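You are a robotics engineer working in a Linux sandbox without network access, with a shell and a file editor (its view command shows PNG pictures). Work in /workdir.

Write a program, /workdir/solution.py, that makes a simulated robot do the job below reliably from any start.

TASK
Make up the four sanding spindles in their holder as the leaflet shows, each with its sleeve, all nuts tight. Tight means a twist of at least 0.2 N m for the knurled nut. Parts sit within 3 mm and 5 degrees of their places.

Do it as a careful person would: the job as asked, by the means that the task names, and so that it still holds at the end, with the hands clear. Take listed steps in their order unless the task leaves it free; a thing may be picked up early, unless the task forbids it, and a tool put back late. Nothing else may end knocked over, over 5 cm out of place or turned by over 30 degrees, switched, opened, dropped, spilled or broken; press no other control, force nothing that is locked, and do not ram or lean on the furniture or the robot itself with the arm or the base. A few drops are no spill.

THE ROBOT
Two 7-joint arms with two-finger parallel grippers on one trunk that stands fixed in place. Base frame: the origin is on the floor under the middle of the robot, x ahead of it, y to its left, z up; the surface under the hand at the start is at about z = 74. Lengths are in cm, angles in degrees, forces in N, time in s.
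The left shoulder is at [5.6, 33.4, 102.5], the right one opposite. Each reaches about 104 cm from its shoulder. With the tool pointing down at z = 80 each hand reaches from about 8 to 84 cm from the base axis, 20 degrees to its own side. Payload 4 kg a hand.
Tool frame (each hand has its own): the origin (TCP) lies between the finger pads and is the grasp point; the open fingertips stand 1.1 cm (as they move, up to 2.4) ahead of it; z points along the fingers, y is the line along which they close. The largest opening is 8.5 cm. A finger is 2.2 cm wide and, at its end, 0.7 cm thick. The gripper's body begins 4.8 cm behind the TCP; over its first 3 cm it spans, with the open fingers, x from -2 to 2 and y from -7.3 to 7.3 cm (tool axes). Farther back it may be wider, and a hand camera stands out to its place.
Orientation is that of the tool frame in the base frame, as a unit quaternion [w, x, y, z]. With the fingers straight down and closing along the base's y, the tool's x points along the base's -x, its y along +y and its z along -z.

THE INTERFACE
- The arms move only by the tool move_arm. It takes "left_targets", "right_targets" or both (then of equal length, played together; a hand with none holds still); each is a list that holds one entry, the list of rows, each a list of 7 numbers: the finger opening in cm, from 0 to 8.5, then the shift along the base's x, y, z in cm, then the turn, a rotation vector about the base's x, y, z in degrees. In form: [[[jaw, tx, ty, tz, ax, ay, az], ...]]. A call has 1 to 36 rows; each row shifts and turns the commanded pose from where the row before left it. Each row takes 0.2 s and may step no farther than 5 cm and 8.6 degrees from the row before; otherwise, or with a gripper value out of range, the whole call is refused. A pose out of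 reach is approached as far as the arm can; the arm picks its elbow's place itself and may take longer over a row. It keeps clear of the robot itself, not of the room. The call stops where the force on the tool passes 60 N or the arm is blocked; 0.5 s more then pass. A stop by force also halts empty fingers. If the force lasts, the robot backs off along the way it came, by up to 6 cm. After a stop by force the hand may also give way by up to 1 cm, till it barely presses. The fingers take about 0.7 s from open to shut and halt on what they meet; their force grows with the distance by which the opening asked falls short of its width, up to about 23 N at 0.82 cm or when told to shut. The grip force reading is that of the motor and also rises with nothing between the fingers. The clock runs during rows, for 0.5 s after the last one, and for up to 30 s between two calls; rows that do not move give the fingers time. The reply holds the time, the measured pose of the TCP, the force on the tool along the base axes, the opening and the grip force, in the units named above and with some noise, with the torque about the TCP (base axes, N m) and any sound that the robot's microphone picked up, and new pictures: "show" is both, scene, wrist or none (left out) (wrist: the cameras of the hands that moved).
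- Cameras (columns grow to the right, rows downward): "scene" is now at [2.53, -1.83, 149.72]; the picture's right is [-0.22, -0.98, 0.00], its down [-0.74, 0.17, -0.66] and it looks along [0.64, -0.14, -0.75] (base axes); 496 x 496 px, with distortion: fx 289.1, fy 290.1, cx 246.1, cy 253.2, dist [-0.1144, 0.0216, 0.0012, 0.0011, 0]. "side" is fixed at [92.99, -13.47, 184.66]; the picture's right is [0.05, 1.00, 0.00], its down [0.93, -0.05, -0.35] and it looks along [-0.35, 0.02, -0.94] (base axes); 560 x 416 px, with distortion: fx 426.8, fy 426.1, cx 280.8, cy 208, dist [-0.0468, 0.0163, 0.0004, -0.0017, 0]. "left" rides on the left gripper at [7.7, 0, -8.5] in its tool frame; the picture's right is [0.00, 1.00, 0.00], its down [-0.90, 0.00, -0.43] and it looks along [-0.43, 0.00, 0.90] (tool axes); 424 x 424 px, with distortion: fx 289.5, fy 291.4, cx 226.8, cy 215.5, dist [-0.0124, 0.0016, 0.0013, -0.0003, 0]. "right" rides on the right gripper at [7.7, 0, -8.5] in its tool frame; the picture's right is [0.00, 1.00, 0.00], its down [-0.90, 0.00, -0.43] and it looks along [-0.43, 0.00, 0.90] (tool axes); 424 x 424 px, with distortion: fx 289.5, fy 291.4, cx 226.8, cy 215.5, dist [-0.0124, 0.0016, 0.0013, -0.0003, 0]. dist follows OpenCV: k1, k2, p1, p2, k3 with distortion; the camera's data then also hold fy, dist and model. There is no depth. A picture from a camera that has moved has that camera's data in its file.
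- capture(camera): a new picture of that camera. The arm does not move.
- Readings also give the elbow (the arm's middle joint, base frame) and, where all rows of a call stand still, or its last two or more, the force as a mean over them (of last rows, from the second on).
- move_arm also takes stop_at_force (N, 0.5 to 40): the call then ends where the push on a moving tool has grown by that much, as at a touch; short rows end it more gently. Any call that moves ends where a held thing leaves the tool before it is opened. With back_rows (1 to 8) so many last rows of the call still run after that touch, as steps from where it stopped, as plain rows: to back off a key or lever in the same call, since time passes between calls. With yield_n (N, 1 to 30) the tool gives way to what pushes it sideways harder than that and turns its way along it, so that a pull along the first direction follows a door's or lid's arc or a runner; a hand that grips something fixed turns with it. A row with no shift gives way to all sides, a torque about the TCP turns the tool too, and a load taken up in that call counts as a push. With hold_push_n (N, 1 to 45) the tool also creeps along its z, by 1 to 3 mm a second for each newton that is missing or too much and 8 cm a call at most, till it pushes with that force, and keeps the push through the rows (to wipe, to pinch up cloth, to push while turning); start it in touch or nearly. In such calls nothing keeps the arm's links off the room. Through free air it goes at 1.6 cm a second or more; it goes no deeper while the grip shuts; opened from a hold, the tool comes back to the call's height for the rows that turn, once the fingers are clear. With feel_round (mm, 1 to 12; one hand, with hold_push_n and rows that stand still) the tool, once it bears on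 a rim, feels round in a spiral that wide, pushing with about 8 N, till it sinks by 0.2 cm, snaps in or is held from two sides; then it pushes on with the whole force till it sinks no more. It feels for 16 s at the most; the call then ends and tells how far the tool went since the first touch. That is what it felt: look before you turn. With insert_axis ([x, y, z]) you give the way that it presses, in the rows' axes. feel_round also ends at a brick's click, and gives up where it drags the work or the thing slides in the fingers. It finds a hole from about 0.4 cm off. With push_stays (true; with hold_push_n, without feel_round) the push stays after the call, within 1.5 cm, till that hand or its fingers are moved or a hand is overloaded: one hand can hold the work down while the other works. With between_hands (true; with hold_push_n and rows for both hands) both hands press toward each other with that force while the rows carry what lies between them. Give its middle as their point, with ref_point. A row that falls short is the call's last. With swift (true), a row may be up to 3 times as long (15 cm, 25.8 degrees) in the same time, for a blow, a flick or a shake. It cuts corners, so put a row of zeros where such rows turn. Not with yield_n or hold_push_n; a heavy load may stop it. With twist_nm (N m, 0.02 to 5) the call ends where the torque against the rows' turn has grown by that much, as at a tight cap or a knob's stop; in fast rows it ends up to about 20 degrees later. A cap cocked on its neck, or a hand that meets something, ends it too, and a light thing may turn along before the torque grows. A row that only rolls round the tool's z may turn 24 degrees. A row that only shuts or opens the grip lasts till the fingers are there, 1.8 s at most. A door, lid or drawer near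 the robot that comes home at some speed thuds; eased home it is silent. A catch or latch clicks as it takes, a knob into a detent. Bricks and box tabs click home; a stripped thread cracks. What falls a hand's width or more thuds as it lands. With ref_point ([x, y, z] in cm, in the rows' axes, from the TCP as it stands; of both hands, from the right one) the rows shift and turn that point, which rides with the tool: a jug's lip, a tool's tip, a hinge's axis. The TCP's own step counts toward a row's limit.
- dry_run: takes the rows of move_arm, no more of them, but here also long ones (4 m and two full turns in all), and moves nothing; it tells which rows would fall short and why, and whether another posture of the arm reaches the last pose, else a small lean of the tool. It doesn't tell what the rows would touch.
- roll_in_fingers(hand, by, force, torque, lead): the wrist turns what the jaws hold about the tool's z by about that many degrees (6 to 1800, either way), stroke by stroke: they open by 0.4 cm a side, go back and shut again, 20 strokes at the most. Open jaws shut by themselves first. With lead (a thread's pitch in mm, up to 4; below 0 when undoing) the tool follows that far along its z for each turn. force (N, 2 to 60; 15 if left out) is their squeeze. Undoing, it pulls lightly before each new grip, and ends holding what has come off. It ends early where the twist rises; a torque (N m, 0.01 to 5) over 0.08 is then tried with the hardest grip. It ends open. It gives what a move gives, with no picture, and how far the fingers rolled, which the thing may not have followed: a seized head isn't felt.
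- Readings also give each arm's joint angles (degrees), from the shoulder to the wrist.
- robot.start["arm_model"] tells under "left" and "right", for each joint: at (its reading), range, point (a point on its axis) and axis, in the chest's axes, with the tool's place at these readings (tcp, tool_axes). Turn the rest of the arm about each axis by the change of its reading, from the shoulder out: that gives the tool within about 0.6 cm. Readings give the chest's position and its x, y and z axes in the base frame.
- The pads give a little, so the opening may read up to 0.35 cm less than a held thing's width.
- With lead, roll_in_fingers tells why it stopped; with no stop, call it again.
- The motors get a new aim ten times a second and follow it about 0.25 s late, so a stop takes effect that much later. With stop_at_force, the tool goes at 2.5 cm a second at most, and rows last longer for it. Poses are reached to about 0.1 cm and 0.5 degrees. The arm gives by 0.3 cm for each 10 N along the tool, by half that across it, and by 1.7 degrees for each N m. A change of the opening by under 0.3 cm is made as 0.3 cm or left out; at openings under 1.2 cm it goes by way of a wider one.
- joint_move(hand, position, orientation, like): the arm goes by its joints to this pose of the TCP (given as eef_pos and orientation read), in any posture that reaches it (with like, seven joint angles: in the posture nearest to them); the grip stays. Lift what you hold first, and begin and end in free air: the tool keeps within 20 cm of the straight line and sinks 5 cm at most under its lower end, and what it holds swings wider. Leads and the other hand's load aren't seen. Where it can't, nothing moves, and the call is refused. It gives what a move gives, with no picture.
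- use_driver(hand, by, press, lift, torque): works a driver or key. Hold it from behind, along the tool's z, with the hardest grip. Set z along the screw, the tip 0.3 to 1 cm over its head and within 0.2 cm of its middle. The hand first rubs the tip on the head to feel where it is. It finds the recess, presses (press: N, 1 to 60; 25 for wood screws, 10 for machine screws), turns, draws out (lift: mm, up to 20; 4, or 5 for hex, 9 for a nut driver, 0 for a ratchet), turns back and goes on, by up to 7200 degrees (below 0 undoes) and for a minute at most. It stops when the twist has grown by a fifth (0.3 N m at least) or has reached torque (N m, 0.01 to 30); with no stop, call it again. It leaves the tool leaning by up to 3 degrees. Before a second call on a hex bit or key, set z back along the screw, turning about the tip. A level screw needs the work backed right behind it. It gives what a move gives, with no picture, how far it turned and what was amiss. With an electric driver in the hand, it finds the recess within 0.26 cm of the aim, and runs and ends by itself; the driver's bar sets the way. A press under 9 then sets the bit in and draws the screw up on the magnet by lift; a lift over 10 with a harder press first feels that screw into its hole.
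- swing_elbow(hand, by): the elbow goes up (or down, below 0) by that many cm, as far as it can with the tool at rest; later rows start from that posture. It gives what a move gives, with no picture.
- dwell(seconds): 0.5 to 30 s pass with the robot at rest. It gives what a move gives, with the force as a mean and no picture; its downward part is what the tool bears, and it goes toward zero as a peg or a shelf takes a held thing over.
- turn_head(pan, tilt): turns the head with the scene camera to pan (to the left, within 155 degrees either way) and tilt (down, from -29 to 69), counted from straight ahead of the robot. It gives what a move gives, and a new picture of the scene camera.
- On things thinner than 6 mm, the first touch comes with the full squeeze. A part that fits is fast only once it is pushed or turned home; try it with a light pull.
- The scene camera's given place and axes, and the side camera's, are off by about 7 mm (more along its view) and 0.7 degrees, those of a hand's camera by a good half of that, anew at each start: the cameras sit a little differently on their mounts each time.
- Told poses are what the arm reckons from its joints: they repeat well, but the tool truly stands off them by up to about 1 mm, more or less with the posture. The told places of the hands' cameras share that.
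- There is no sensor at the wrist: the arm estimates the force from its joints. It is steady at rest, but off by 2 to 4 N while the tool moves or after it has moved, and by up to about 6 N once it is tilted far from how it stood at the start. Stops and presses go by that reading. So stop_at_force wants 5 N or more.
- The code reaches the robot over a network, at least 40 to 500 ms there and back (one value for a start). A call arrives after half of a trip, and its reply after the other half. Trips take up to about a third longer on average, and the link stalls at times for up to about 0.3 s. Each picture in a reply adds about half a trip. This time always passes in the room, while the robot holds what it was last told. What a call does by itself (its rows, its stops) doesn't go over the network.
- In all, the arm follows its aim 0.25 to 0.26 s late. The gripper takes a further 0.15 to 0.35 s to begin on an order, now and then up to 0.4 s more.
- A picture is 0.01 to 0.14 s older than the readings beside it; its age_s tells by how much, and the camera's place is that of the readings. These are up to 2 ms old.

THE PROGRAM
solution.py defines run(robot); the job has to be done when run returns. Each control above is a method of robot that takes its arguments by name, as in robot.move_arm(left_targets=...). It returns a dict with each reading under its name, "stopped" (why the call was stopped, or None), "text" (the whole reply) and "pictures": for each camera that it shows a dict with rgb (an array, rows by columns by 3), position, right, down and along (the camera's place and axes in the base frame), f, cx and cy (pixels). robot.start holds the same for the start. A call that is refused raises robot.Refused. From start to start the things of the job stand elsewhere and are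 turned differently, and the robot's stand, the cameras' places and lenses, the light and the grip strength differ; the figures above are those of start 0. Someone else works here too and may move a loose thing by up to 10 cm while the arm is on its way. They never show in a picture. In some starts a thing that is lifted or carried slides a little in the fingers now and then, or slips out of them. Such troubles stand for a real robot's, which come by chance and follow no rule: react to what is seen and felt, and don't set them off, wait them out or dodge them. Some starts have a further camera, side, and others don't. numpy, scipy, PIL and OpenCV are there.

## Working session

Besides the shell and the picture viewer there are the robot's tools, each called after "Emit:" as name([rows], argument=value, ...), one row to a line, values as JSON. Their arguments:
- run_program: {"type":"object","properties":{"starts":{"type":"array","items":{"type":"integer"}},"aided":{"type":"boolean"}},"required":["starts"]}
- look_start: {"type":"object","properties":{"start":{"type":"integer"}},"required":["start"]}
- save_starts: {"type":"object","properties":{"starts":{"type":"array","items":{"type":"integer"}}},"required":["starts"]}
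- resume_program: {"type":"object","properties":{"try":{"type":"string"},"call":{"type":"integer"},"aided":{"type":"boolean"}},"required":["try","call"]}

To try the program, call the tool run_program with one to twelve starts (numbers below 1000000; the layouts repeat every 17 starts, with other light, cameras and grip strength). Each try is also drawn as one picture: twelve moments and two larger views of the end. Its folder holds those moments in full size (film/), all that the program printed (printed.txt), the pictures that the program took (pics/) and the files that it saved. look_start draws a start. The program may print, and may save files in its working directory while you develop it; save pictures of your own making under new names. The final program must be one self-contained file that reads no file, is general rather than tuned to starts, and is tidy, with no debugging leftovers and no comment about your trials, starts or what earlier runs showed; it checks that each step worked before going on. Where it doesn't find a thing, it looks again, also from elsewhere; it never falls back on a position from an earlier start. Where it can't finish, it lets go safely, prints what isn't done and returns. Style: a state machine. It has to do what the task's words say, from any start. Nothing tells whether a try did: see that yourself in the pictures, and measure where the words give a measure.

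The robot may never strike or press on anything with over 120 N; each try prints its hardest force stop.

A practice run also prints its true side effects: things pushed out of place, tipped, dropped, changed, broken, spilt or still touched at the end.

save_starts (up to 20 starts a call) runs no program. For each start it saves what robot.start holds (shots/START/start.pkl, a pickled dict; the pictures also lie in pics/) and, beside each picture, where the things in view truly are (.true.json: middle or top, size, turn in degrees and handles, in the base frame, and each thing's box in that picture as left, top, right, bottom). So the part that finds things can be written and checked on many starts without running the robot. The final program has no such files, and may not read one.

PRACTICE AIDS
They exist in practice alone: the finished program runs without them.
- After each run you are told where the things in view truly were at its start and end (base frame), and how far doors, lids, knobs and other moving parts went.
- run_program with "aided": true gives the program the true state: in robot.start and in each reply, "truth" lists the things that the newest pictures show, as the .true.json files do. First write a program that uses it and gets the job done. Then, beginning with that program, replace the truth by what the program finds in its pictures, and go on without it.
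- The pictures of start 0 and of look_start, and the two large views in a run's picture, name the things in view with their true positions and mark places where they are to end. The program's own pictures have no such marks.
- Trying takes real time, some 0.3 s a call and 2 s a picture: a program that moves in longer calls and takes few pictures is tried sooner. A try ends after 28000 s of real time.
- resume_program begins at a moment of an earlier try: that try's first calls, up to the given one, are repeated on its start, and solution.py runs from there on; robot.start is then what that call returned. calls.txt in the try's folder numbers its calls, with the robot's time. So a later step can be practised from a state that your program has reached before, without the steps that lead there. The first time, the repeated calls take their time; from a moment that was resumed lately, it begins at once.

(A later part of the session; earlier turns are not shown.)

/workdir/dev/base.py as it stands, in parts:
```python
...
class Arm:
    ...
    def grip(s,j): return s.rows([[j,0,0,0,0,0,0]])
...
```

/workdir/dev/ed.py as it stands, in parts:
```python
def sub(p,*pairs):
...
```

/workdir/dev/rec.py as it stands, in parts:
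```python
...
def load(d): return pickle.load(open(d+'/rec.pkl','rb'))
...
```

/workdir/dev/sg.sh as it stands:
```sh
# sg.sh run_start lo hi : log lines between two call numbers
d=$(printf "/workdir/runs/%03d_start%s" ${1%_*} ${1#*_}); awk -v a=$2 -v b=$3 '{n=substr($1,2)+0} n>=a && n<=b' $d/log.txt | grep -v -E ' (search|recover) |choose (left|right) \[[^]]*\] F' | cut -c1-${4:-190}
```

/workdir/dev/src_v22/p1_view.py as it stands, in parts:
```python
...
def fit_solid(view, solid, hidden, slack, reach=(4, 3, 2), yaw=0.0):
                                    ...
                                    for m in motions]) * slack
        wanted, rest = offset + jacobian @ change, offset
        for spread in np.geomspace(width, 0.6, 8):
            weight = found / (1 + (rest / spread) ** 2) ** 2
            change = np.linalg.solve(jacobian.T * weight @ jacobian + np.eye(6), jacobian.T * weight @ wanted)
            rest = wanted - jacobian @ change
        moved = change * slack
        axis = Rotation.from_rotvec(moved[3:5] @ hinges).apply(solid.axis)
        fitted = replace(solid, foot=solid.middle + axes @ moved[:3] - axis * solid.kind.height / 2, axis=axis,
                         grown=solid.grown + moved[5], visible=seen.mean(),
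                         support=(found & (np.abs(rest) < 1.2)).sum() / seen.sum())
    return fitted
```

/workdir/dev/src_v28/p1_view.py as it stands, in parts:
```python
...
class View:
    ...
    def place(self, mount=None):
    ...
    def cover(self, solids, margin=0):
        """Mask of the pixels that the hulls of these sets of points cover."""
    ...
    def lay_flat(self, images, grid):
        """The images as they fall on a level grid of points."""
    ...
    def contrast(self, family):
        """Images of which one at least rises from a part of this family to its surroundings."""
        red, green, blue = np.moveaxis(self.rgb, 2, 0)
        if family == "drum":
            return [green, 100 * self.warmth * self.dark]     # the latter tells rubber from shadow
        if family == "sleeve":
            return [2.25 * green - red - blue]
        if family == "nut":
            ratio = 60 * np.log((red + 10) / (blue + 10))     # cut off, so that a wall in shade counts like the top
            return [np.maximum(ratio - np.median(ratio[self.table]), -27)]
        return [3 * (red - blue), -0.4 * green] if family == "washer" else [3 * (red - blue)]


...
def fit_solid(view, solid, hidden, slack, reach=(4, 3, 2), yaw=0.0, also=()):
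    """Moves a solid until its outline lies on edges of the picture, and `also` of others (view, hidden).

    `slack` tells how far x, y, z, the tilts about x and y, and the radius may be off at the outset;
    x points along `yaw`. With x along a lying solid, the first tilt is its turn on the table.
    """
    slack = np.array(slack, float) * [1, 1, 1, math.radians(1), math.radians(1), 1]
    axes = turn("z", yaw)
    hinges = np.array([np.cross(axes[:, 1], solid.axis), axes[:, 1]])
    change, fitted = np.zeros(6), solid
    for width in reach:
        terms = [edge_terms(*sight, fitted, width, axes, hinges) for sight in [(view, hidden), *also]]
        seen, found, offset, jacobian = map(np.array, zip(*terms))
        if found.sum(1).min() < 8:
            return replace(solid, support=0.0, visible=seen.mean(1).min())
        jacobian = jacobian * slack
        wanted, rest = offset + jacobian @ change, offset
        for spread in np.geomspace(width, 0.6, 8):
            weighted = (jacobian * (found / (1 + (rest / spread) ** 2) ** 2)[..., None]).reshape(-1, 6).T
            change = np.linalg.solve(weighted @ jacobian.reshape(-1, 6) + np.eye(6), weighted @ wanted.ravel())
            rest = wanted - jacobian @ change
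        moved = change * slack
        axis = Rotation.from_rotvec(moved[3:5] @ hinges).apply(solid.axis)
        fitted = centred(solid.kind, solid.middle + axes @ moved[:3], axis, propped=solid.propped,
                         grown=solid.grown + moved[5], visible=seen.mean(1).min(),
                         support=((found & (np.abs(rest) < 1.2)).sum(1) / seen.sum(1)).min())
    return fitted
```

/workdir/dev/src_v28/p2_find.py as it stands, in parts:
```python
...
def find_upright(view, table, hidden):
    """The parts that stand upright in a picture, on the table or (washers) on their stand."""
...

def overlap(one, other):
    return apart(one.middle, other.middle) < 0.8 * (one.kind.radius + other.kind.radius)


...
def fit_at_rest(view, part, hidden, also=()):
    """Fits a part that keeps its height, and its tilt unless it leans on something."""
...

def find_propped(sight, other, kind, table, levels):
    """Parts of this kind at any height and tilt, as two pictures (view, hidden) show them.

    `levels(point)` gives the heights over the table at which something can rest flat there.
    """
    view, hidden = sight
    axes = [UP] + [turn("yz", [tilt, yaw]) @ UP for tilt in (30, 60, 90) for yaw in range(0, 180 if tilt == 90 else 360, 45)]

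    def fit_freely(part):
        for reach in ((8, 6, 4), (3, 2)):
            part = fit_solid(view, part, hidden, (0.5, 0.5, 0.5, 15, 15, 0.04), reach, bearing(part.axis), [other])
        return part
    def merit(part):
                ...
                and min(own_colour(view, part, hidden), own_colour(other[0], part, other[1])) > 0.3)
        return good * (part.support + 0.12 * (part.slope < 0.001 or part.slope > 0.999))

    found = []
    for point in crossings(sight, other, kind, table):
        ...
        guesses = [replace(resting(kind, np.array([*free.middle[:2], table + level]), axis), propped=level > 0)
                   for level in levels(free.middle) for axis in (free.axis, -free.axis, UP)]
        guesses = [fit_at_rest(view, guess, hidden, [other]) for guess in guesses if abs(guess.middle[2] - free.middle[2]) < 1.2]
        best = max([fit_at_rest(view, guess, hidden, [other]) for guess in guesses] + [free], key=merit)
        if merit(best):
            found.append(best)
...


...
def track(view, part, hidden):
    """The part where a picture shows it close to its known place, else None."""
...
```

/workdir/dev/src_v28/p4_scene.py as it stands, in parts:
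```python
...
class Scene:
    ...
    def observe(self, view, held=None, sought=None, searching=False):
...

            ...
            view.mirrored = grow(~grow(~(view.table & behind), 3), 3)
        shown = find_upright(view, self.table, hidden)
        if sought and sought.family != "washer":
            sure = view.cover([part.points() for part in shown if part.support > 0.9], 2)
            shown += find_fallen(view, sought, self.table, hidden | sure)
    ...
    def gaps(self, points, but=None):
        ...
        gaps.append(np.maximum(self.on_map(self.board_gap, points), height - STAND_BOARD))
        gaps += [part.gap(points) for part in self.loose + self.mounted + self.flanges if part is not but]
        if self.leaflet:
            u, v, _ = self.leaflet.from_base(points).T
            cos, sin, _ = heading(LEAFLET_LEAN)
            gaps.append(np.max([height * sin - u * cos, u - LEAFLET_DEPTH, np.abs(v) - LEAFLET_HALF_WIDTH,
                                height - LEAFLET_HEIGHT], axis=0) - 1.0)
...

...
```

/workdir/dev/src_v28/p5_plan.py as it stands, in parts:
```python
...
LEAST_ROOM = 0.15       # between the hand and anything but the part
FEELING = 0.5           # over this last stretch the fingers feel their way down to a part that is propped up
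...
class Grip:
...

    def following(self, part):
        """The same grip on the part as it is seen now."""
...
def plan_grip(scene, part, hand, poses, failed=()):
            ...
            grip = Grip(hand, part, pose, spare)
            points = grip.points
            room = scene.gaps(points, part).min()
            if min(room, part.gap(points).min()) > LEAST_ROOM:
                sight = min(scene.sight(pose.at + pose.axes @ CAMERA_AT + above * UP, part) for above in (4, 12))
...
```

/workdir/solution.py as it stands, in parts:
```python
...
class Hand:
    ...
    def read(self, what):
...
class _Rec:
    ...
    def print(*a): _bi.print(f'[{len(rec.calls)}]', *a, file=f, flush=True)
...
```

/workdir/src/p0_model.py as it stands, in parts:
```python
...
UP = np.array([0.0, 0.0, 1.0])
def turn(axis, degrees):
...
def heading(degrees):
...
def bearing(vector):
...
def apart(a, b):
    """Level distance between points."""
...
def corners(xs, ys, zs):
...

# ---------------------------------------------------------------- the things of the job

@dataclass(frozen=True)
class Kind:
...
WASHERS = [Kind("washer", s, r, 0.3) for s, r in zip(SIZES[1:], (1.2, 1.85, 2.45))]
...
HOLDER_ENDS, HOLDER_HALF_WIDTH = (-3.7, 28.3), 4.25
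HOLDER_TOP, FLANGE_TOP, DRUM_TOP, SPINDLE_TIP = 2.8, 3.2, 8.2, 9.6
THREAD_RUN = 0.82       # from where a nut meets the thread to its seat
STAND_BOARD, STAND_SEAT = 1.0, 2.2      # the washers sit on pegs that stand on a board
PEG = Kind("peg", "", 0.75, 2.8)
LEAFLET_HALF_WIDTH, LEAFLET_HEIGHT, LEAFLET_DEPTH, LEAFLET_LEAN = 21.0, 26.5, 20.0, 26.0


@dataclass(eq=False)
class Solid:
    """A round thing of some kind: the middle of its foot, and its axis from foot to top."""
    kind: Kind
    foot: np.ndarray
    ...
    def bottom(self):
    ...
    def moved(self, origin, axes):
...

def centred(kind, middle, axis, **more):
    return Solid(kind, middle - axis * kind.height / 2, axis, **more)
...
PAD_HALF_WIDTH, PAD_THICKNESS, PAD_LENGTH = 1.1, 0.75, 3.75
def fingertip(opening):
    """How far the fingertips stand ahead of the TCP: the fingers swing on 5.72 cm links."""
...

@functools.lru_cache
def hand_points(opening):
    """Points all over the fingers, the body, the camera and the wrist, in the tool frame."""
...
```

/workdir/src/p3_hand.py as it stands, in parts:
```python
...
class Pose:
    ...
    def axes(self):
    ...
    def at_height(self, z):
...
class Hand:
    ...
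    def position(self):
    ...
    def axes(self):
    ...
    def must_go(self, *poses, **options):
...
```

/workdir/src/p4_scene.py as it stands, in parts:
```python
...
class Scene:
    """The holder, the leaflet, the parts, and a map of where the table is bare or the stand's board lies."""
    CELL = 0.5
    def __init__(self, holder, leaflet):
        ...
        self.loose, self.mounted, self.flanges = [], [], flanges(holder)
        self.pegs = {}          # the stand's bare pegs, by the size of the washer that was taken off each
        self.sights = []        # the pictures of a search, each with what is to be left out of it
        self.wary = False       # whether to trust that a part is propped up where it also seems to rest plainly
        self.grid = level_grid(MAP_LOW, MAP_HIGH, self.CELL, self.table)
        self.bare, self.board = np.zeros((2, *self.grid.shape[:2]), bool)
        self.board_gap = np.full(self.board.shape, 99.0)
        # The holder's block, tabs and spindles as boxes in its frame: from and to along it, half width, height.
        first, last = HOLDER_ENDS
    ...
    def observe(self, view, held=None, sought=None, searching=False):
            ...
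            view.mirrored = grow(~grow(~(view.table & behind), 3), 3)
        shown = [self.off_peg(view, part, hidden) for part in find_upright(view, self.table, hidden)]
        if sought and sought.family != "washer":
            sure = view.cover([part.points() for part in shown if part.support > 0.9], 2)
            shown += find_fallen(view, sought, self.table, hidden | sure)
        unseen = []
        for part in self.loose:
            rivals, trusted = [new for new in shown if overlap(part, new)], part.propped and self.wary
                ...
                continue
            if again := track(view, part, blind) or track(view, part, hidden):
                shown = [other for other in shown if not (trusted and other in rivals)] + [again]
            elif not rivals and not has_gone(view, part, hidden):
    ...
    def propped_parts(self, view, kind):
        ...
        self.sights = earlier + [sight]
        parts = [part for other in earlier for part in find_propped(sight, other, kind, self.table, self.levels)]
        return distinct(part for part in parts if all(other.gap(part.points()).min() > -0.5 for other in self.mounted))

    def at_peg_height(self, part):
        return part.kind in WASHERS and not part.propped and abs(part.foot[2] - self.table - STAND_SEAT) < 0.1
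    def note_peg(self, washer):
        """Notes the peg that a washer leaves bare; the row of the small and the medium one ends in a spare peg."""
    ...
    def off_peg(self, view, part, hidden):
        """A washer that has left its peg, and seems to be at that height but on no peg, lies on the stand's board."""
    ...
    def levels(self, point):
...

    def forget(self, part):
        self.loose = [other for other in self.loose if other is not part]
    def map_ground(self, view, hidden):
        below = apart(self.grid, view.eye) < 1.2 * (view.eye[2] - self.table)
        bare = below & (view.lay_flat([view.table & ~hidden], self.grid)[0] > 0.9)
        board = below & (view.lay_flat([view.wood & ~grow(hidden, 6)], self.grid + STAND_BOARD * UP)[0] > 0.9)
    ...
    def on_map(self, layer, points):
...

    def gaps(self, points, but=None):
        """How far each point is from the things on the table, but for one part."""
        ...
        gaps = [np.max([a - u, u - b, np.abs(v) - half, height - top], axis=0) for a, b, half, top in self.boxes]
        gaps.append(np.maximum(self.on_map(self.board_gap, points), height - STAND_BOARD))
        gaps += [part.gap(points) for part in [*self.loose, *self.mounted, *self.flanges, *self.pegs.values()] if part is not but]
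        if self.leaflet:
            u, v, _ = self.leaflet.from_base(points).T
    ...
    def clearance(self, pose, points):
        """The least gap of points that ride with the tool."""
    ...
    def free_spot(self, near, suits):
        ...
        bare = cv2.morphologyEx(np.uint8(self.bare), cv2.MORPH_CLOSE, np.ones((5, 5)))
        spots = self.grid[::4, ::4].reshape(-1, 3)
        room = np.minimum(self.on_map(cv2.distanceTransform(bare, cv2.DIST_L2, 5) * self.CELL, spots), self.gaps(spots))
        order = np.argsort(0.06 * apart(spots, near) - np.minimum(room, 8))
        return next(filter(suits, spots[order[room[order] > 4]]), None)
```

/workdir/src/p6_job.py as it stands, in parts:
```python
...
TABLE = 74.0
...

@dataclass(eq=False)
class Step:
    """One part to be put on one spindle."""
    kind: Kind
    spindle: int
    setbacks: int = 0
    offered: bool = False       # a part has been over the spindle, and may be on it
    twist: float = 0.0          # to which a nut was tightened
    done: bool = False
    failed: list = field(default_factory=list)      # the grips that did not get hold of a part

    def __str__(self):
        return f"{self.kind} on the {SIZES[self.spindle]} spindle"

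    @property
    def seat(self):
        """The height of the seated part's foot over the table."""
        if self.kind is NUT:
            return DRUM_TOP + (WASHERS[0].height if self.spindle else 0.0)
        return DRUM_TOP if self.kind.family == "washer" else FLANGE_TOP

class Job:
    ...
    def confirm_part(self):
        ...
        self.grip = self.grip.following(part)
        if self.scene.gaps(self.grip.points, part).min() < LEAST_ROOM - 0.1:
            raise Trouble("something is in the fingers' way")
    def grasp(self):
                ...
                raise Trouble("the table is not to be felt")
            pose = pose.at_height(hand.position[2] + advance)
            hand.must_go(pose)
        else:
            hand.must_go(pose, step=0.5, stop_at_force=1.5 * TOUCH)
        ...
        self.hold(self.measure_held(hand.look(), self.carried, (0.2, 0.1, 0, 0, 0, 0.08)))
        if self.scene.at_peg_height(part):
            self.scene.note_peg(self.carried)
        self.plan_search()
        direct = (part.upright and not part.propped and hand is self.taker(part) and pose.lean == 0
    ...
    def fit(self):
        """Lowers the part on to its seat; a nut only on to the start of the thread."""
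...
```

View /workdir/dev/m.png

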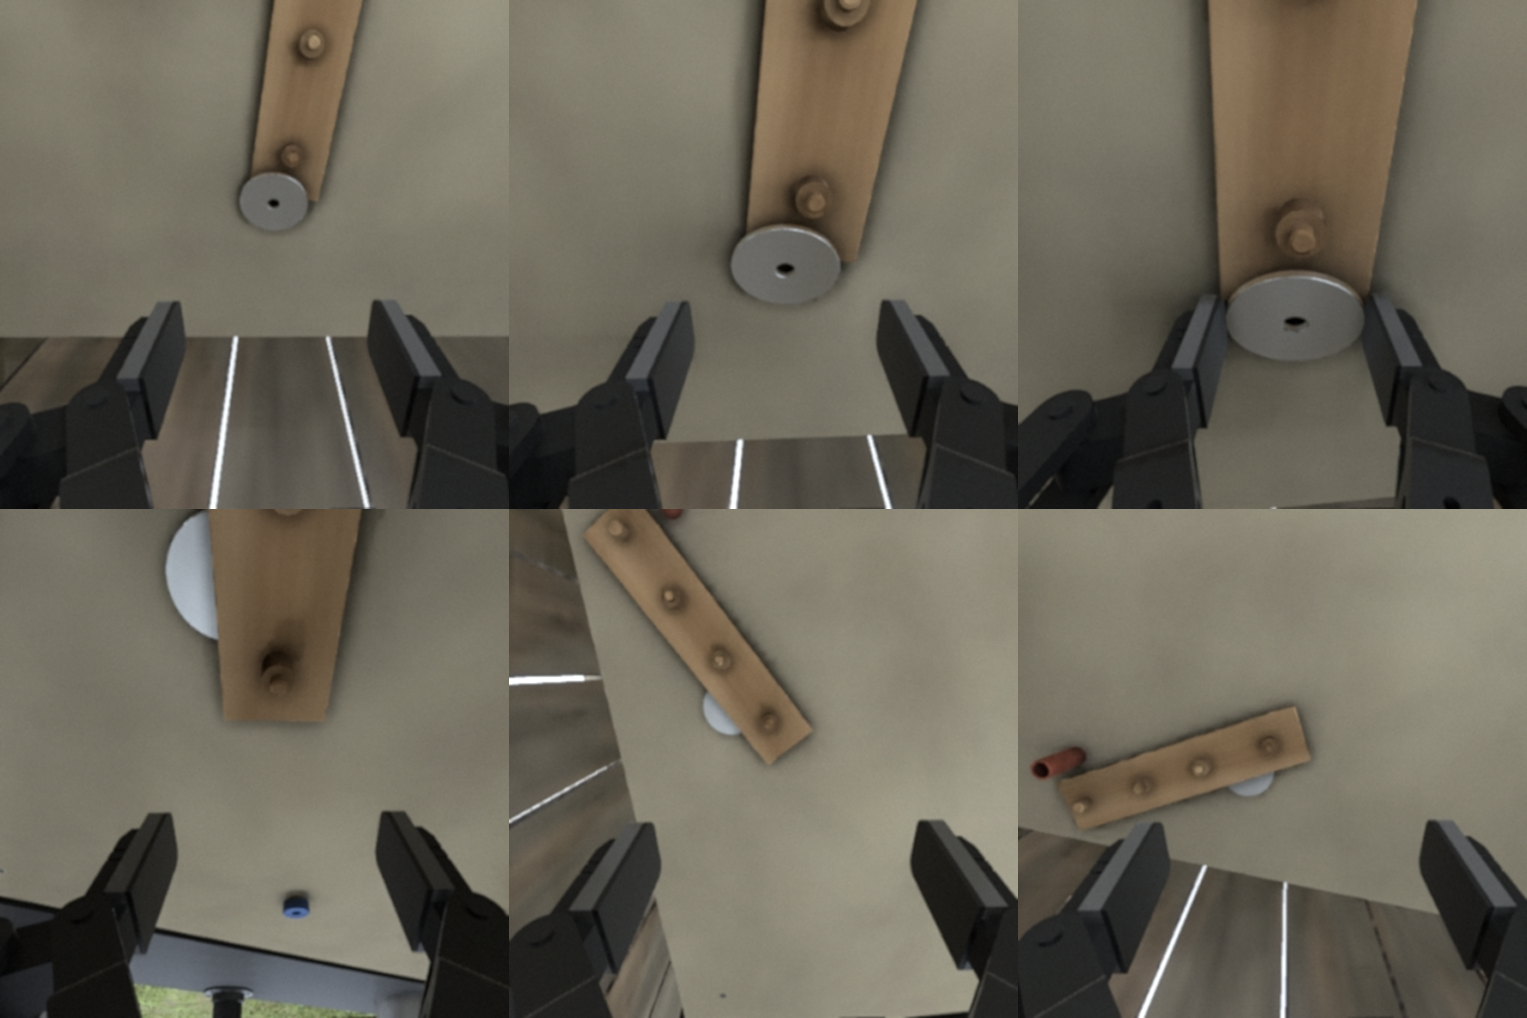

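```bash
cd /workdir/dev; cat > sl.py <<'E'
from rec import *
import re,collections
n=0; C=collections.Counter()
for d in sorted(glob.glob('/workdir/runs/0[12]*')):
    f=d+'/log.txt'
    if not os.path.exists(f): continue
    L=open(f).read()
    if 'DROP' in L or '_REPLAY' in open(d+'/solution.py').read() or 'experiment' in open(d+'/solution.py').read() or 'large washer on' not in L: continue
    n+=1; calls=None
    for m in re.finditer(r'^\[(\d+)\] (.*?) on the \w+ spindle: (.*left the tool|the part has left.*)',L,re.M):
        C[m[2].split()[-1]]+=1
        if 'washer' in m[2]:
            calls=calls or load(d)[1]; r=calls[int(m[1])-1][2]; h='left' if 'left hand' in m[3] else 'right'
            st=[t['centre'] for c in calls[:60] if isinstance(c[2],dict) for t in c[2].get('truth') or [] if 'stand' in t['name']]
            print(d[-12:],m[1],m[2],h,r[h+'_eef_pos'],'stand',st[:1])
print(n,C)
E
python3 sl.py
```

```text
/010_start19 380 medium washer left [44.94, -3.27, 90.98] stand [[52.1, 19.0, 75.4]]
/010_start25 468 large washer left [37.07, -23.96, 83.42] stand [[74.2, 7.2, 75.4]]
/010_start28 449 large washer right [49.16, -18.45, 86.55] stand [[62.9, 11.0, 75.4]]
/020_start34 417 large washer right [49.05, -18.17, 82.1] stand [[64.0, 22.4, 75.4]]
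/020_start34 433 large washer right [49.03, -18.25, 83.99] stand [[64.0, 22.4, 75.4]]
/020_start35 438 small washer left [59.19, -20.67, 90.87] stand [[69.8, 14.3, 75.4]]
/020_start46 396 medium washer left [44.93, -22.29, 80.64] stand [[66.0, 8.2, 75.4]]
/022_start35 433 medium washer right [55.02, -18.1, 89.19] stand [[69.8, 14.3, 75.4]]
/022_start37 549 large washer right [38.92, -22.02, 84.39] stand [[53.8, 11.6, 75.4]]
/022_start51 346 medium washer right [48.91, -16.28, 78.51] stand [[64.0, 22.4, 75.4]]
/022_start55 389 large washer right [53.52, -28.96, 90.95] stand [[60.4, 13.7, 75.4]]
/022_start57 410 large washer left [56.85, 22.43, 84.95] stand [[60.8, 14.9, 75.4]]
/025_start63 302 small washer left [47.14, -23.81, 91.08] stand [[66.0, 8.1, 75.4]]
/025_start63 325 small washer right [45.42, -23.45, 85.58] stand [[66.0, 8.1, 75.4]]
/025_start67 437 large washer right [62.79, -35.92, 90.95] stand [[71.5, 11.4, 75.4]]
/028_start83 475 large washer right [45.06, -20.05, 89.61] stand [[72.1, 26.2, 75.4]]
/028_start83 496 large washer right [44.99, -20.22, 81.0] stand [[72.1, 26.2, 75.4]]
/028_start87 411 medium washer left [51.47, 15.52, 84.03] stand [[52.1, 19.0, 75.4]]
/028_start88 459 large washer left [48.92, 6.1, 90.92] stand [[53.8, 11.6, 75.4]]
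/028_start94 399 large washer right [45.04, -26.13, 83.97] stand [[56.6, 5.8, 75.4]]
60 Counter({'washer': 20, 'nut': 12, 'sleeve': 10, 'drum': 9})
```

```bash
cd /workdir; sh dev/sg.sh 30_12 369 900 | cut -c1-150 | grep -v "sees \[\]" | sed 's/medium washer on the medium spindle//' | awk 'NR<20 || (NR>62 && NR<110)'
```

```text
[369] : DROP over [1.3 0.2 8.5] -> [4.1 0.3 0.7] tilt 18
[377]    sees ['[70.01  5.19 75.15] t0 y0 P s0.95']
[380]    sees ['[70.01  5.17 74.79] t18 y3 P s0.94']
[380] t607 choose left [69.96  5.17 74.65] w206 l0 c8.4
[383]    sees ['[69.78  5.19 74.15] t0 y0 s0.96']
[383] : the part is not as it was seen
[386]    sees ['[69.89  5.11 74.15] t0 y0 s0.96']
[389]    sees ['[69.89  5.23 74.15] t0 y0 s0.94']
[392]    sees ['[69.99  5.19 75.15] t0 y0 P s0.91']
[392] t626 choose left [69.99  5.19 75.  ] w155 l0 c5.1
[394]    sees ['[70.06  5.11 75.15] t0 y0 P s0.93']
[396] t634 approach left [70.1   5.15 80.07] F[0.4, 0.1, 2.1]
[402] : the fingers shut to 2.64 cm, not on the part
[410]    sees ['[70.5   5.53 74.15] t0 y0 s0.94']
[413]    sees ['[70.59  5.61 74.15] t0 y0 s0.93']
[413] t661 choose left [70.59  5.61 74.  ] w205 l15 c11.1
[416]    sees ['[70.46  5.56 74.15] t0 y0 s0.95']
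[416] : something is in the fingers' way
[419]    sees ['[70.5   5.47 74.15] t0 y0 s0.95']
[559] t932 approach right [71.19  6.04 78.78] F[-1.0, 0.9, -0.1]
[566] t941 measure_held [71.75  5.77 74.  ] d[-0.01  0.04 -0.01] tilt 0.0 g-0.01 s0.93 v0.75 o3.55 gf28.6
[566] t941 grasp right [71.35  5.93 76.52] F[-0.2, 2.6, 1.1] foot 0.00
[573] : DROP over [0.1 0.5 5.1] -> [-3.5  0.1  0.1] tilt 0
[583]    sees ['[62.37  4.93 74.15] t0 y0 s0.91']
[586]    sees ['[62.42  4.93 74.15] t0 y0 s0.93']
[594]    sees ['[62.42  4.94 74.15] t0 y0 s0.86']
[611]    sees ['[62.68  4.98 75.15] t0 y0 P s0.90']
[611] t1038 choose left [62.68  4.98 75.  ] w165 l0 c4.9
[613]    sees ['[62.35  4.93 74.15] t0 y0 s0.93']
[613] : the part is not as it was seen
[617]    sees ['[62.37  4.91 74.15] t0 y0 s0.94']
[620]    sees ['[62.4   4.95 74.15] t0 y0 s0.95']
[624]    sees ['[62.45  4.91 74.15] t0 y0 s0.91']
[631]    sees ['[62.39  4.96 74.15] t0 y0 s0.86']
[647]    sees ['[62.71  4.99 75.15] t0 y0 P s0.91']
[647] t1117 choose right [62.71  4.99 75.  ] w235 l0 c5.2
[652]    sees ['[62.66  4.81 75.15] t0 y0 P s0.84']
[654]    sees ['[62.85  4.66 75.15] t0 y0 P s0.79']
[654] t1132 approach right [62.71  4.66 80.03] F[-0.4, 3.0, 0.3]
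[659] : the fingers shut to 2.64 cm, not on the part
[669]    sees ['[62.08  4.8  74.15] t0 y0 s0.94']
[672]    sees ['[62.17  4.82 74.15] t0 y0 s0.90']
[680]    sees ['[62.16  4.83 74.15] t0 y0 s0.84']
[697]    sees ['[62.42  4.85 75.15] t0 y0 P s0.95']
[697] t1230 choose right [62.42  4.85 75.  ] w75 l0 c5.1
[702]    sees ['[62.08  4.76 74.15] t0 y0 s0.82']
[702] : the part is not as it was seen
[708]    sees ['[62.09  4.78 74.15] t0 y0 s0.94']
[711]    sees ['[62.12  4.81 74.15] t0 y0 s0.94']
[716]    sees ['[62.11  4.8  74.15] t0 y0 s0.89']
[723]    sees ['[62.11  4.82 74.15] t0 y0 s0.82']
[740]    sees ['[62.41  4.83 75.15] t0 y0 P s0.96']
[740] t1332 choose left [62.41  4.83 75.  ] w165 l0 c6.7
[742]    sees ['[62.36  4.6  75.15] t0 y0 P s0.94']
[744]    sees ['[62.08  4.84 74.15] t0 y0 s0.88']
[744] : the part is not as it was seen
[749]    sees ['[62.09  4.79 74.15] t0 y0 s0.94']
[752]    sees ['[62.12  4.82 74.15] t0 y0 s0.94']
[755]    sees ['[62.11  4.8  74.15] t0 y0 s0.85']
[762]    sees ['[62.11  4.83 74.15] t0 y0 s0.86']
[778]    sees ['[62.41  4.84 75.15] t0 y0 P s0.95']
[778] t1405 choose right [62.41  4.84 75.  ] w235 l0 c6.9
[783]    sees ['[62.03  4.78 74.15] t0 y0 s0.94']
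[783] : the part is not as it was seen
[789]    sees ['[62.11  4.8  74.15] t0 y0 s0.94']
[792]    sees ['[62.14  4.82 74.15] t0 y0 s0.93']
```

```bash
cd /workdir/dev; cat st.py; cat pe.py | head -40; cp -r ../src src_v30
```

```text
# st.py run_start lo hi family index [x y z]: a search replayed, with crops and masks
from ev import *
d,lo,hi,k=sys.argv[1],int(sys.argv[2]),int(sys.argv[3]),S.FAMILIES[sys.argv[4]][int(sys.argv[5])]
r,s=d.split('_'); sc0=None; ims=[]; at=np.array(sys.argv[6:9],float)
for v,sc in frames(f'/workdir/runs/{int(r):03d}_start{s}'):
    if not lo<=v.i<=hi: continue
    if sc0 is None: sc0=sc; sc0.mounted=[m for m in sc.mounted if m.foot[2]>77.1 and m.t['tilt']<10]
    t=sorted([t for t in v.T if t.kind==k],key=lambda t:S.apart(t.middle,at) if len(at) else 0)
    sh=[p for p in sc0.observe(v,sought=k,searching=True) if p.kind==k]
    print(v.i,v.eye.round(0),t and (t[0].middle,t[0].t['tilt']),[(p.middle.round(2),round(p.tilt),round(S.bearing(p.axis)),round(p.support,2),round(p.visible,2)) for p in sh])
    if t and S.apart(t[0].middle,v.eye)<30:
        ims.append((cv2.resize(crop(v,t[0],50),None,fx=2,fy=2),str(v.i)))
        m=(v.colour_of(k.family)*255).astype(np.uint8); c=np.int32(np.clip(v.project(t[0].middle),50,423-50)); m=m[c[1]-50:c[1]+50,c[0]-50:c[0]+50]
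        ims.append((cv2.resize(np.dstack([m]*3),None,fx=2,fy=2),str(v.i)))
mont([i[0] for i in ims[:24]],'/workdir/dev/m.png',6,1,[i[1] for i in ims[:24]])
# searches of a run replayed through the current finder, against the truth
from ev import *
import re,time
def work(d):
    log=open(d+'/log.txt').read().splitlines(); kind=None; K={}; starts=set(); confirm=set()
    for k,l in enumerate(log):
        n=int(l[1:l.index(']')])
        if '=====' in l and 'None' not in l: kind=next(q for f in S.FAMILIES.values() for q in f if l.split('===== ')[1].startswith(str(q)+' on'))
        if 'sees' in l:
            K[n]=kind; nxt=next(x for x in log[k:] if 'sees' not in x)
            if ' search ' not in nxt: confirm.add(n)
        if ' recover ' in l or ' grasp ' in l: starts.add(n)
    sc0=None; out=[]; ims=[]; last=0; st={}
    BG=None
    for v,sc in frames(d):
        if v.i<60:
            if BG is None: sv=sc
            sv.observe(v); BG=sv.board_gap
        if sc0 is None or any(last<=s<v.i for s in starts): sc.board=sv.board.copy()
        if v.i not in K or K[v.i].family not in('washer','nut'): continue
        if sc0 is None or any(last<=s<v.i for s in starts): sc0=sc; fresh=v.i not in confirm
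        sc0.wary=len(sys.argv)>2; sc0.board_gap=np.minimum(sc0.board_gap,BG); sc0.mounted=[m for m in sc.mounted if m.foot[2]>77.1 and m.t['tilt']<10]; last=v.i; k=K[v.i]
        before=[p for p in sc0.loose if p.kind==k]
        sh=[p for p in sc0.observe(v,sought=k,searching=v.i not in confirm) if p.kind==k]
        T=[t for t in v.T if t.kind==k and t not in sc0.mounted]
        for p in sh:
            t=min(T,key=lambda t:S.apart(t.middle,p.middle),default=None)
            if t is None or S.apart(t.middle,p.middle)>1: key='false'
            else:
                dt=abs(min(t.t['tilt'],180-t.t['tilt'])-min(p.tilt,180-p.tilt)); dz=p.middle[2]-t.middle[2]
                key='ok' if dt<8 and abs(dz)<.35 else 'off'
            key+='P'*p.propped; st[key]=st.get(key,0)+1
            if key[:2]!='ok': out.append(f'{d[-2:]}:{v.i} {key} {k} {p.middle} t{p.tilt:.0f} s{p.support:.2f} v{p.visible:.2f} true {t and (t.middle,t.t["tilt"])}'); ims.append((cv2.resize(crop(v,p,40),None,fx=2,fy=2),f'{d[-2:]}:{v.i} {key}'))
        if v.i in confirm:
            for p in before:
                if S.apart(p.middle,v.tcp)<3 and not any(S.agree(p,q) for q in sh):
                    b=sc0.sight(v.eye,p)<-.6*p.kind.radius; key='blocked' if b else 'lost'; st[key]=st.get(key,0)+1
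                    if not b: out.append(f'{d[-2:]}:{v.i} lost {k} {p.middle} t{p.tilt:.0f}'); ims.append((cv2.resize(crop(v,p,40),None,fx=2,fy=2),f'{d[-2:]}:{v.i} lost'))
    return out,ims,st
R=pmap(work,sorted(glob.glob('/workdir/runs/'+sys.argv[1])))
```

```bash
cd /workdir; cat > /tmp/e.py <<'E'
import sys; sys.path.insert(0,'/workdir/dev')
from ed import sub
FR='''@dataclass
class Frame:
    """A place on the table and a direction: `origin` lies on the table top, x points along `yaw`."""
    origin: np.ndarray
    yaw: float

    def to_base(self, points):
        return self.origin + np.asarray(points, float) @ turn("z", self.yaw).T

    def from_base(self, points):
        return (np.asarray(points, float) - self.origin) @ turn("z", self.yaw)


'''
sub('p2_find.py',(FR,''))
sub('p0_model.py',
 ('# ---------------------------------------------------------------- the things of the job\n',FR+'# ---------------------------------------------------------------- the things of the job\n'),
 (('STAND_BOARD, STAND_SEAT = 1.0','LEAFLET_HALF_WIDTH,'),''),
 ('LEAFLET_LEAN = 21.0, 26.5, 20.0, 26.0\n','''LEAFLET_LEAN = 21.0, 26.5, 20.0, 26.0

# The washers' stand: a board with pegs for the small, the medium and the large washer, and a spare one.
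BOARD, PEG = Kind("board", "", 2.5, 23.0), Kind("peg", "", 0.75, 2.8)
PEG_AT = (-2.2, 3.6, -8.5, 9.4)
STAND_BOARD, STAND_SEAT = 1.0, 2.2
'''),
 ('''    @property
    def half_height(self):''','''    @property
    def flat(self):
        return not 0.001 < self.slope < 0.999

    @property
    def half_height(self):'''),
 ('''def centred(kind, middle, axis, **more):''','''class Stand(Solid):
    """The board of the washers' stand, whose axis runs along its length."""

    @property
    def frame(self):
        return Frame(self.middle - STAND_BOARD / 2 * UP, bearing(self.axis))

    @property
    def pegs(self):
        return [Solid(PEG, self.frame.to_base([at, 0, 0])) for at in PEG_AT]

    def gap(self, points):
        along, across, height = self.frame.from_base(points).T
        return np.max([np.abs(along) - BOARD.height / 2, np.abs(across) - BOARD.radius, height - STAND_BOARD], axis=0)

    def points(self):
        return self.frame.to_base(corners((-0.5, 0.5), (-1, 1), (0, 1)) * [BOARD.height, BOARD.radius, STAND_BOARD])


def centred(kind, middle, axis, **more):'''))
sub('p1_view.py',
 ('''        return [3 * (red - blue), -0.4 * green] if family == "washer" else [3 * (red - blue)]
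''','''        if family == "board":
            return [3 * (blue - red)]
        return [3 * (red - blue), -0.4 * green] if family == "washer" else [3 * (red - blue)]
'''),
 (('        fitted = centred(solid.kind, solid.middle + axes','    return fitted'),
 '''        fitted = replace(solid, foot=solid.middle + axes @ moved[:3] - axis * solid.kind.height / 2, axis=axis,
                         grown=solid.grown + moved[5], visible=seen.mean(1).min(),
                         support=((found & (np.abs(rest) < 1.2)).sum(1) / seen.sum(1)).min())
'''))
sub('p2_find.py',
 ('''def overlap(one, other):''','''def find_stand(view, parts, known, hidden):
    """The stand as a picture shows it under the washers among these parts, or near its known place."""
    guesses = [known] if known else []
    seated = {PEG_AT[WASHERS.index(part.kind)]: part.foot for part in parts if part.kind in WASHERS and part.foot[2] > TABLE}
    if len(seated) > 1:
        line, middle = np.polyfit(list(seated), list(seated.values()), 1)
        axis = heading(bearing(line))
        guesses.append(Stand(BOARD, middle - axis * BOARD.height / 2 + (STAND_BOARD / 2 - STAND_SEAT) * UP, axis))
    fits = [fit_solid(view, guess, hidden, (0.5, 0.5, 0, 3, 0, 0), (16, 8, 3), bearing(guess.axis)) for guess in guesses]
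    return max((fit for fit in fits if fit.support > 0.6 and fit.visible > 0.35), key=lambda fit: fit.support, default=known)


def overlap(one, other):'''),
 ('def find_propped(sight, other, kind, table, levels):','def find_propped(sight, other, kind, table, can_rest):'),
 ('    `levels(point)` gives the heights over the table at which something can rest flat there.','    `can_rest(part)` tells whether a part can rest flat where it is.'),
 ('0.12 * (part.slope < 0.001 or part.slope > 0.999))','0.12 * part.flat)'),
 ('for level in levels(free.middle) for axis in (free.axis, -free.axis, UP)]','for level in (0, STAND_BOARD, STAND_SEAT, HOLDER_TOP, DRUM_TOP) for axis in (free.axis, -free.axis, UP)]'),
 ('''        best = max([fit_at_rest(view, guess, hidden, [other]) for guess in guesses] + [free], key=merit)
''','''        best = max([*filter(can_rest, (fit_at_rest(view, guess, hidden, [other]) for guess in guesses)), free], key=merit)
'''))
sub('p2_find.py',('def find_stand(view, parts, known, hidden):','def find_stand(view, table, parts, known, hidden):'),
 ('for part in parts if part.kind in WASHERS and part.foot[2] > TABLE}','for part in parts if part.foot[2] > table + STAND_BOARD}'))
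sub('p4_scene.py',
 ('"""The holder, the leaflet, the parts, and a map of where the table is bare or the stand\'s board lies."""','"""The holder, the leaflet, the stand, the parts, and a map of where the table is bare."""'),
 (('        self.pegs = {} ','        self.sights = []'),'        self.stand = None\n'),
 (('        self.bare, self.board = np.zeros','        # The holder\'s block'),'        self.bare = np.zeros(self.grid.shape[:2], bool)\n'),
 ('        shown = [self.off_peg(view, part, hidden) for part in find_upright(view, self.table, hidden)]\n',
  '''        shown = find_upright(view, self.table, hidden)
        self.stand = find_stand(view, self.table, shown, self.stand, hidden | view.cover([part.points(0.1) for part in shown], 2))
'''),
 ('''        unseen = []
''','''        shown, unseen = list(filter(self.can_rest, shown)), []
'''),
 ('''            if again := track(view, part, blind) or track(view, part, hidden):
''','''            if (again := track(view, part, blind) or track(view, part, hidden)) and self.can_rest(again):
'''),
 ('self.table, self.levels)]','self.table, self.can_rest)]'),
 (('    def at_peg_height(self, part):','    def forget(self'),'''    def can_rest(self, part):
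        """Whether a part that seems to rest flat has something under it there, and is not in the stand."""
        level = part.bottom[2] - self.table
        if not part.flat:
            return True
        if level > STAND_SEAT + 0.3:
            along, across, _ = self.holder.from_base(part.middle)
            return HOLDER_ENDS[0] < along < HOLDER_ENDS[1] and abs(across) < HOLDER_HALF_WIDTH
        if self.stand is None:
            return True
        if level > STAND_BOARD + 0.3:
            return any(apart(part.middle, peg.foot) < 0.6 for peg in self.stand.pegs)
        if level > 0.3:
            return self.stand.gap(part.bottom) < 0.15 and all(part.gap(peg.points()).min() > -0.3 for peg in self.stand.pegs)
        return self.stand.gap(part.points()).min() > -0.3

'''),
 (('        bare = below & (view.lay_flat','    def gaps(self'),'''        self.bare |= below & (view.lay_flat([view.table & ~hidden], self.grid)[0] > 0.9)

'''),
 ('''        gaps.append(np.maximum(self.on_map(self.board_gap, points), height - STAND_BOARD))
''',''),
 ('for part in [*self.loose, *self.mounted, *self.flanges, *self.pegs.values()] if part is not but]\n','''for part in self.loose + self.mounted + self.flanges if part is not but]
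        if self.stand:
            gaps.append(self.stand.gap(points))
            gaps += [peg.gap(points) for peg in self.stand.pegs if not but or apart(peg.foot, but.foot) > 0.6]
'''),
 (('        spots = self.grid[::4, ::4]','        order ='),'''        spots = self.grid[::4, ::4].reshape(-1, 3)
        room = np.minimum(cv2.distanceTransform(bare, cv2.DIST_L2, 5)[::4, ::4].ravel() * self.CELL, self.gaps(spots))
'''))
sub('p6_job.py',('''        if self.scene.at_peg_height(part):
            self.scene.note_peg(self.carried)
''',''),
 ('if self.scene.gaps(self.grip.points, part).min() < LEAST_ROOM - 0.1:','if self.grip.room(self.scene) < LEAST_ROOM - 0.1:'),
 ('''            pose = pose.at_height(hand.position[2] + advance)
            hand.must_go(pose)
''','''            poses = [pose.at_height(hand.position[2] + advance + rise) for rise in np.arange(0, 1, 0.05)]
            pose = next((pose for pose in poses if self.scene.clearance(pose, pad_points(width)) > -0.03), poses[0])
            hand.must_go(pose)
'''))
sub('p0_model.py',('''@functools.lru_cache
def hand_points''','''def pad_points(opening):
    """Points along the pads' tips, in the tool frame."""
    return corners(np.linspace(-PAD_HALF_WIDTH, PAD_HALF_WIDTH, 5), (-opening / 2, opening / 2), (fingertip(opening),))


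@functools.lru_cache
def hand_points'''))
sub('p5_plan.py',
 (('''    @property
    def points(self):''','    def following'),'''    def place(self, points):
        """Points that ride with the tool, as far down as it goes without feeling its way."""
        return self.pose.at + FEELING * self.part.propped * UP + points @ self.pose.axes.T

    @property
    def points(self):
        return self.place(hand_points(self.opening))

    def room(self, scene):
        """The least gap between the other things and the open hand or the shut fingertips."""
        return scene.gaps(np.r_[self.points, self.place(pad_points(self.width))], self.part).min()

'''),
 ('''            points = grip.points
            room = scene.gaps(points, part).min()
''','''            points, room = grip.points, grip.room(scene)
'''))
E
python3 /tmp/e.py; sh dev/build.sh; sed -n 1,60p dev/ev.py
```

```text
1836 solution.py
# offline data: calibrated views with truth
from rec import *
import itertools
S=mod()
def cal(d):
    f=d+'/cal.pkl'
    if not os.path.exists(f):
        M={'left':np.zeros(6),'right':np.zeros(6)}
        vs=[S.View(r['pictures'][h],r[h+'_eef_pos'],r[h+'_opening'],M[h]) for i,h,r in itertools.islice(shots(d),13)]
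        H=S.find_holder(vs[:5],74)
        for it in range(2):
            H=S.calibrate([(v,s) for v in vs if (s:=S.sight_flanges(v,H,v.fingers))],H,.04)
            for v in vs: v.place()
        L=S.find_leaflet(vs,74); pickle.dump((H.origin,H.yaw,M,(L.origin,L.yaw)),open(f,'wb'))
    o,y,M,L=pickle.load(open(f,'rb')); return S.Frame(o,y),M,S.Frame(*L)
def kind_of(t):
    k=[q for f in S.FAMILIES.values() for q in f if q.family in t['name'] and q.size in t['name'] and 'stand' not in t['name']]
    return k[0] if k else None
def frames(d):
    H,M,L=cal(d)
    for i,h,r in shots(d):
        v=S.View(r['pictures'][h],r[h+'_eef_pos'],r[h+'_opening'],M[h]); v.i=i+1; v.g=r[h+'_grip_force']; v.h=h
        sc=S.Scene(H,L); v.T=[]
        for t in r.get('truth') or []:
            k=kind_of(t)
            if not k: continue
            s=S.Solid(k,np.array(t['centre'])-[0,0,k.height/2]); s.t=t; v.T.append(s)
            s.where='held' if v.g>1.5 and np.linalg.norm(s.middle-v.tcp)<4.5 else 'mounted' if min(S.apart(s.foot,f.foot) for f in S.flanges(H))<.6 else 'loose'
            if s.where=='mounted': sc.mounted.append(s)
        yield v,sc
def crop(v,s,half=50):
    c=np.int32(np.clip(v.project(s.middle),half,423-half)); return v.rgb[c[1]-half:c[1]+half,c[0]-half:c[0]+half,::-1].astype(np.uint8)
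def pmap(f,xs):
    from multiprocessing import Pool
    cv2.setNumThreads(1); return Pool(2).map(f,xs,1)
```

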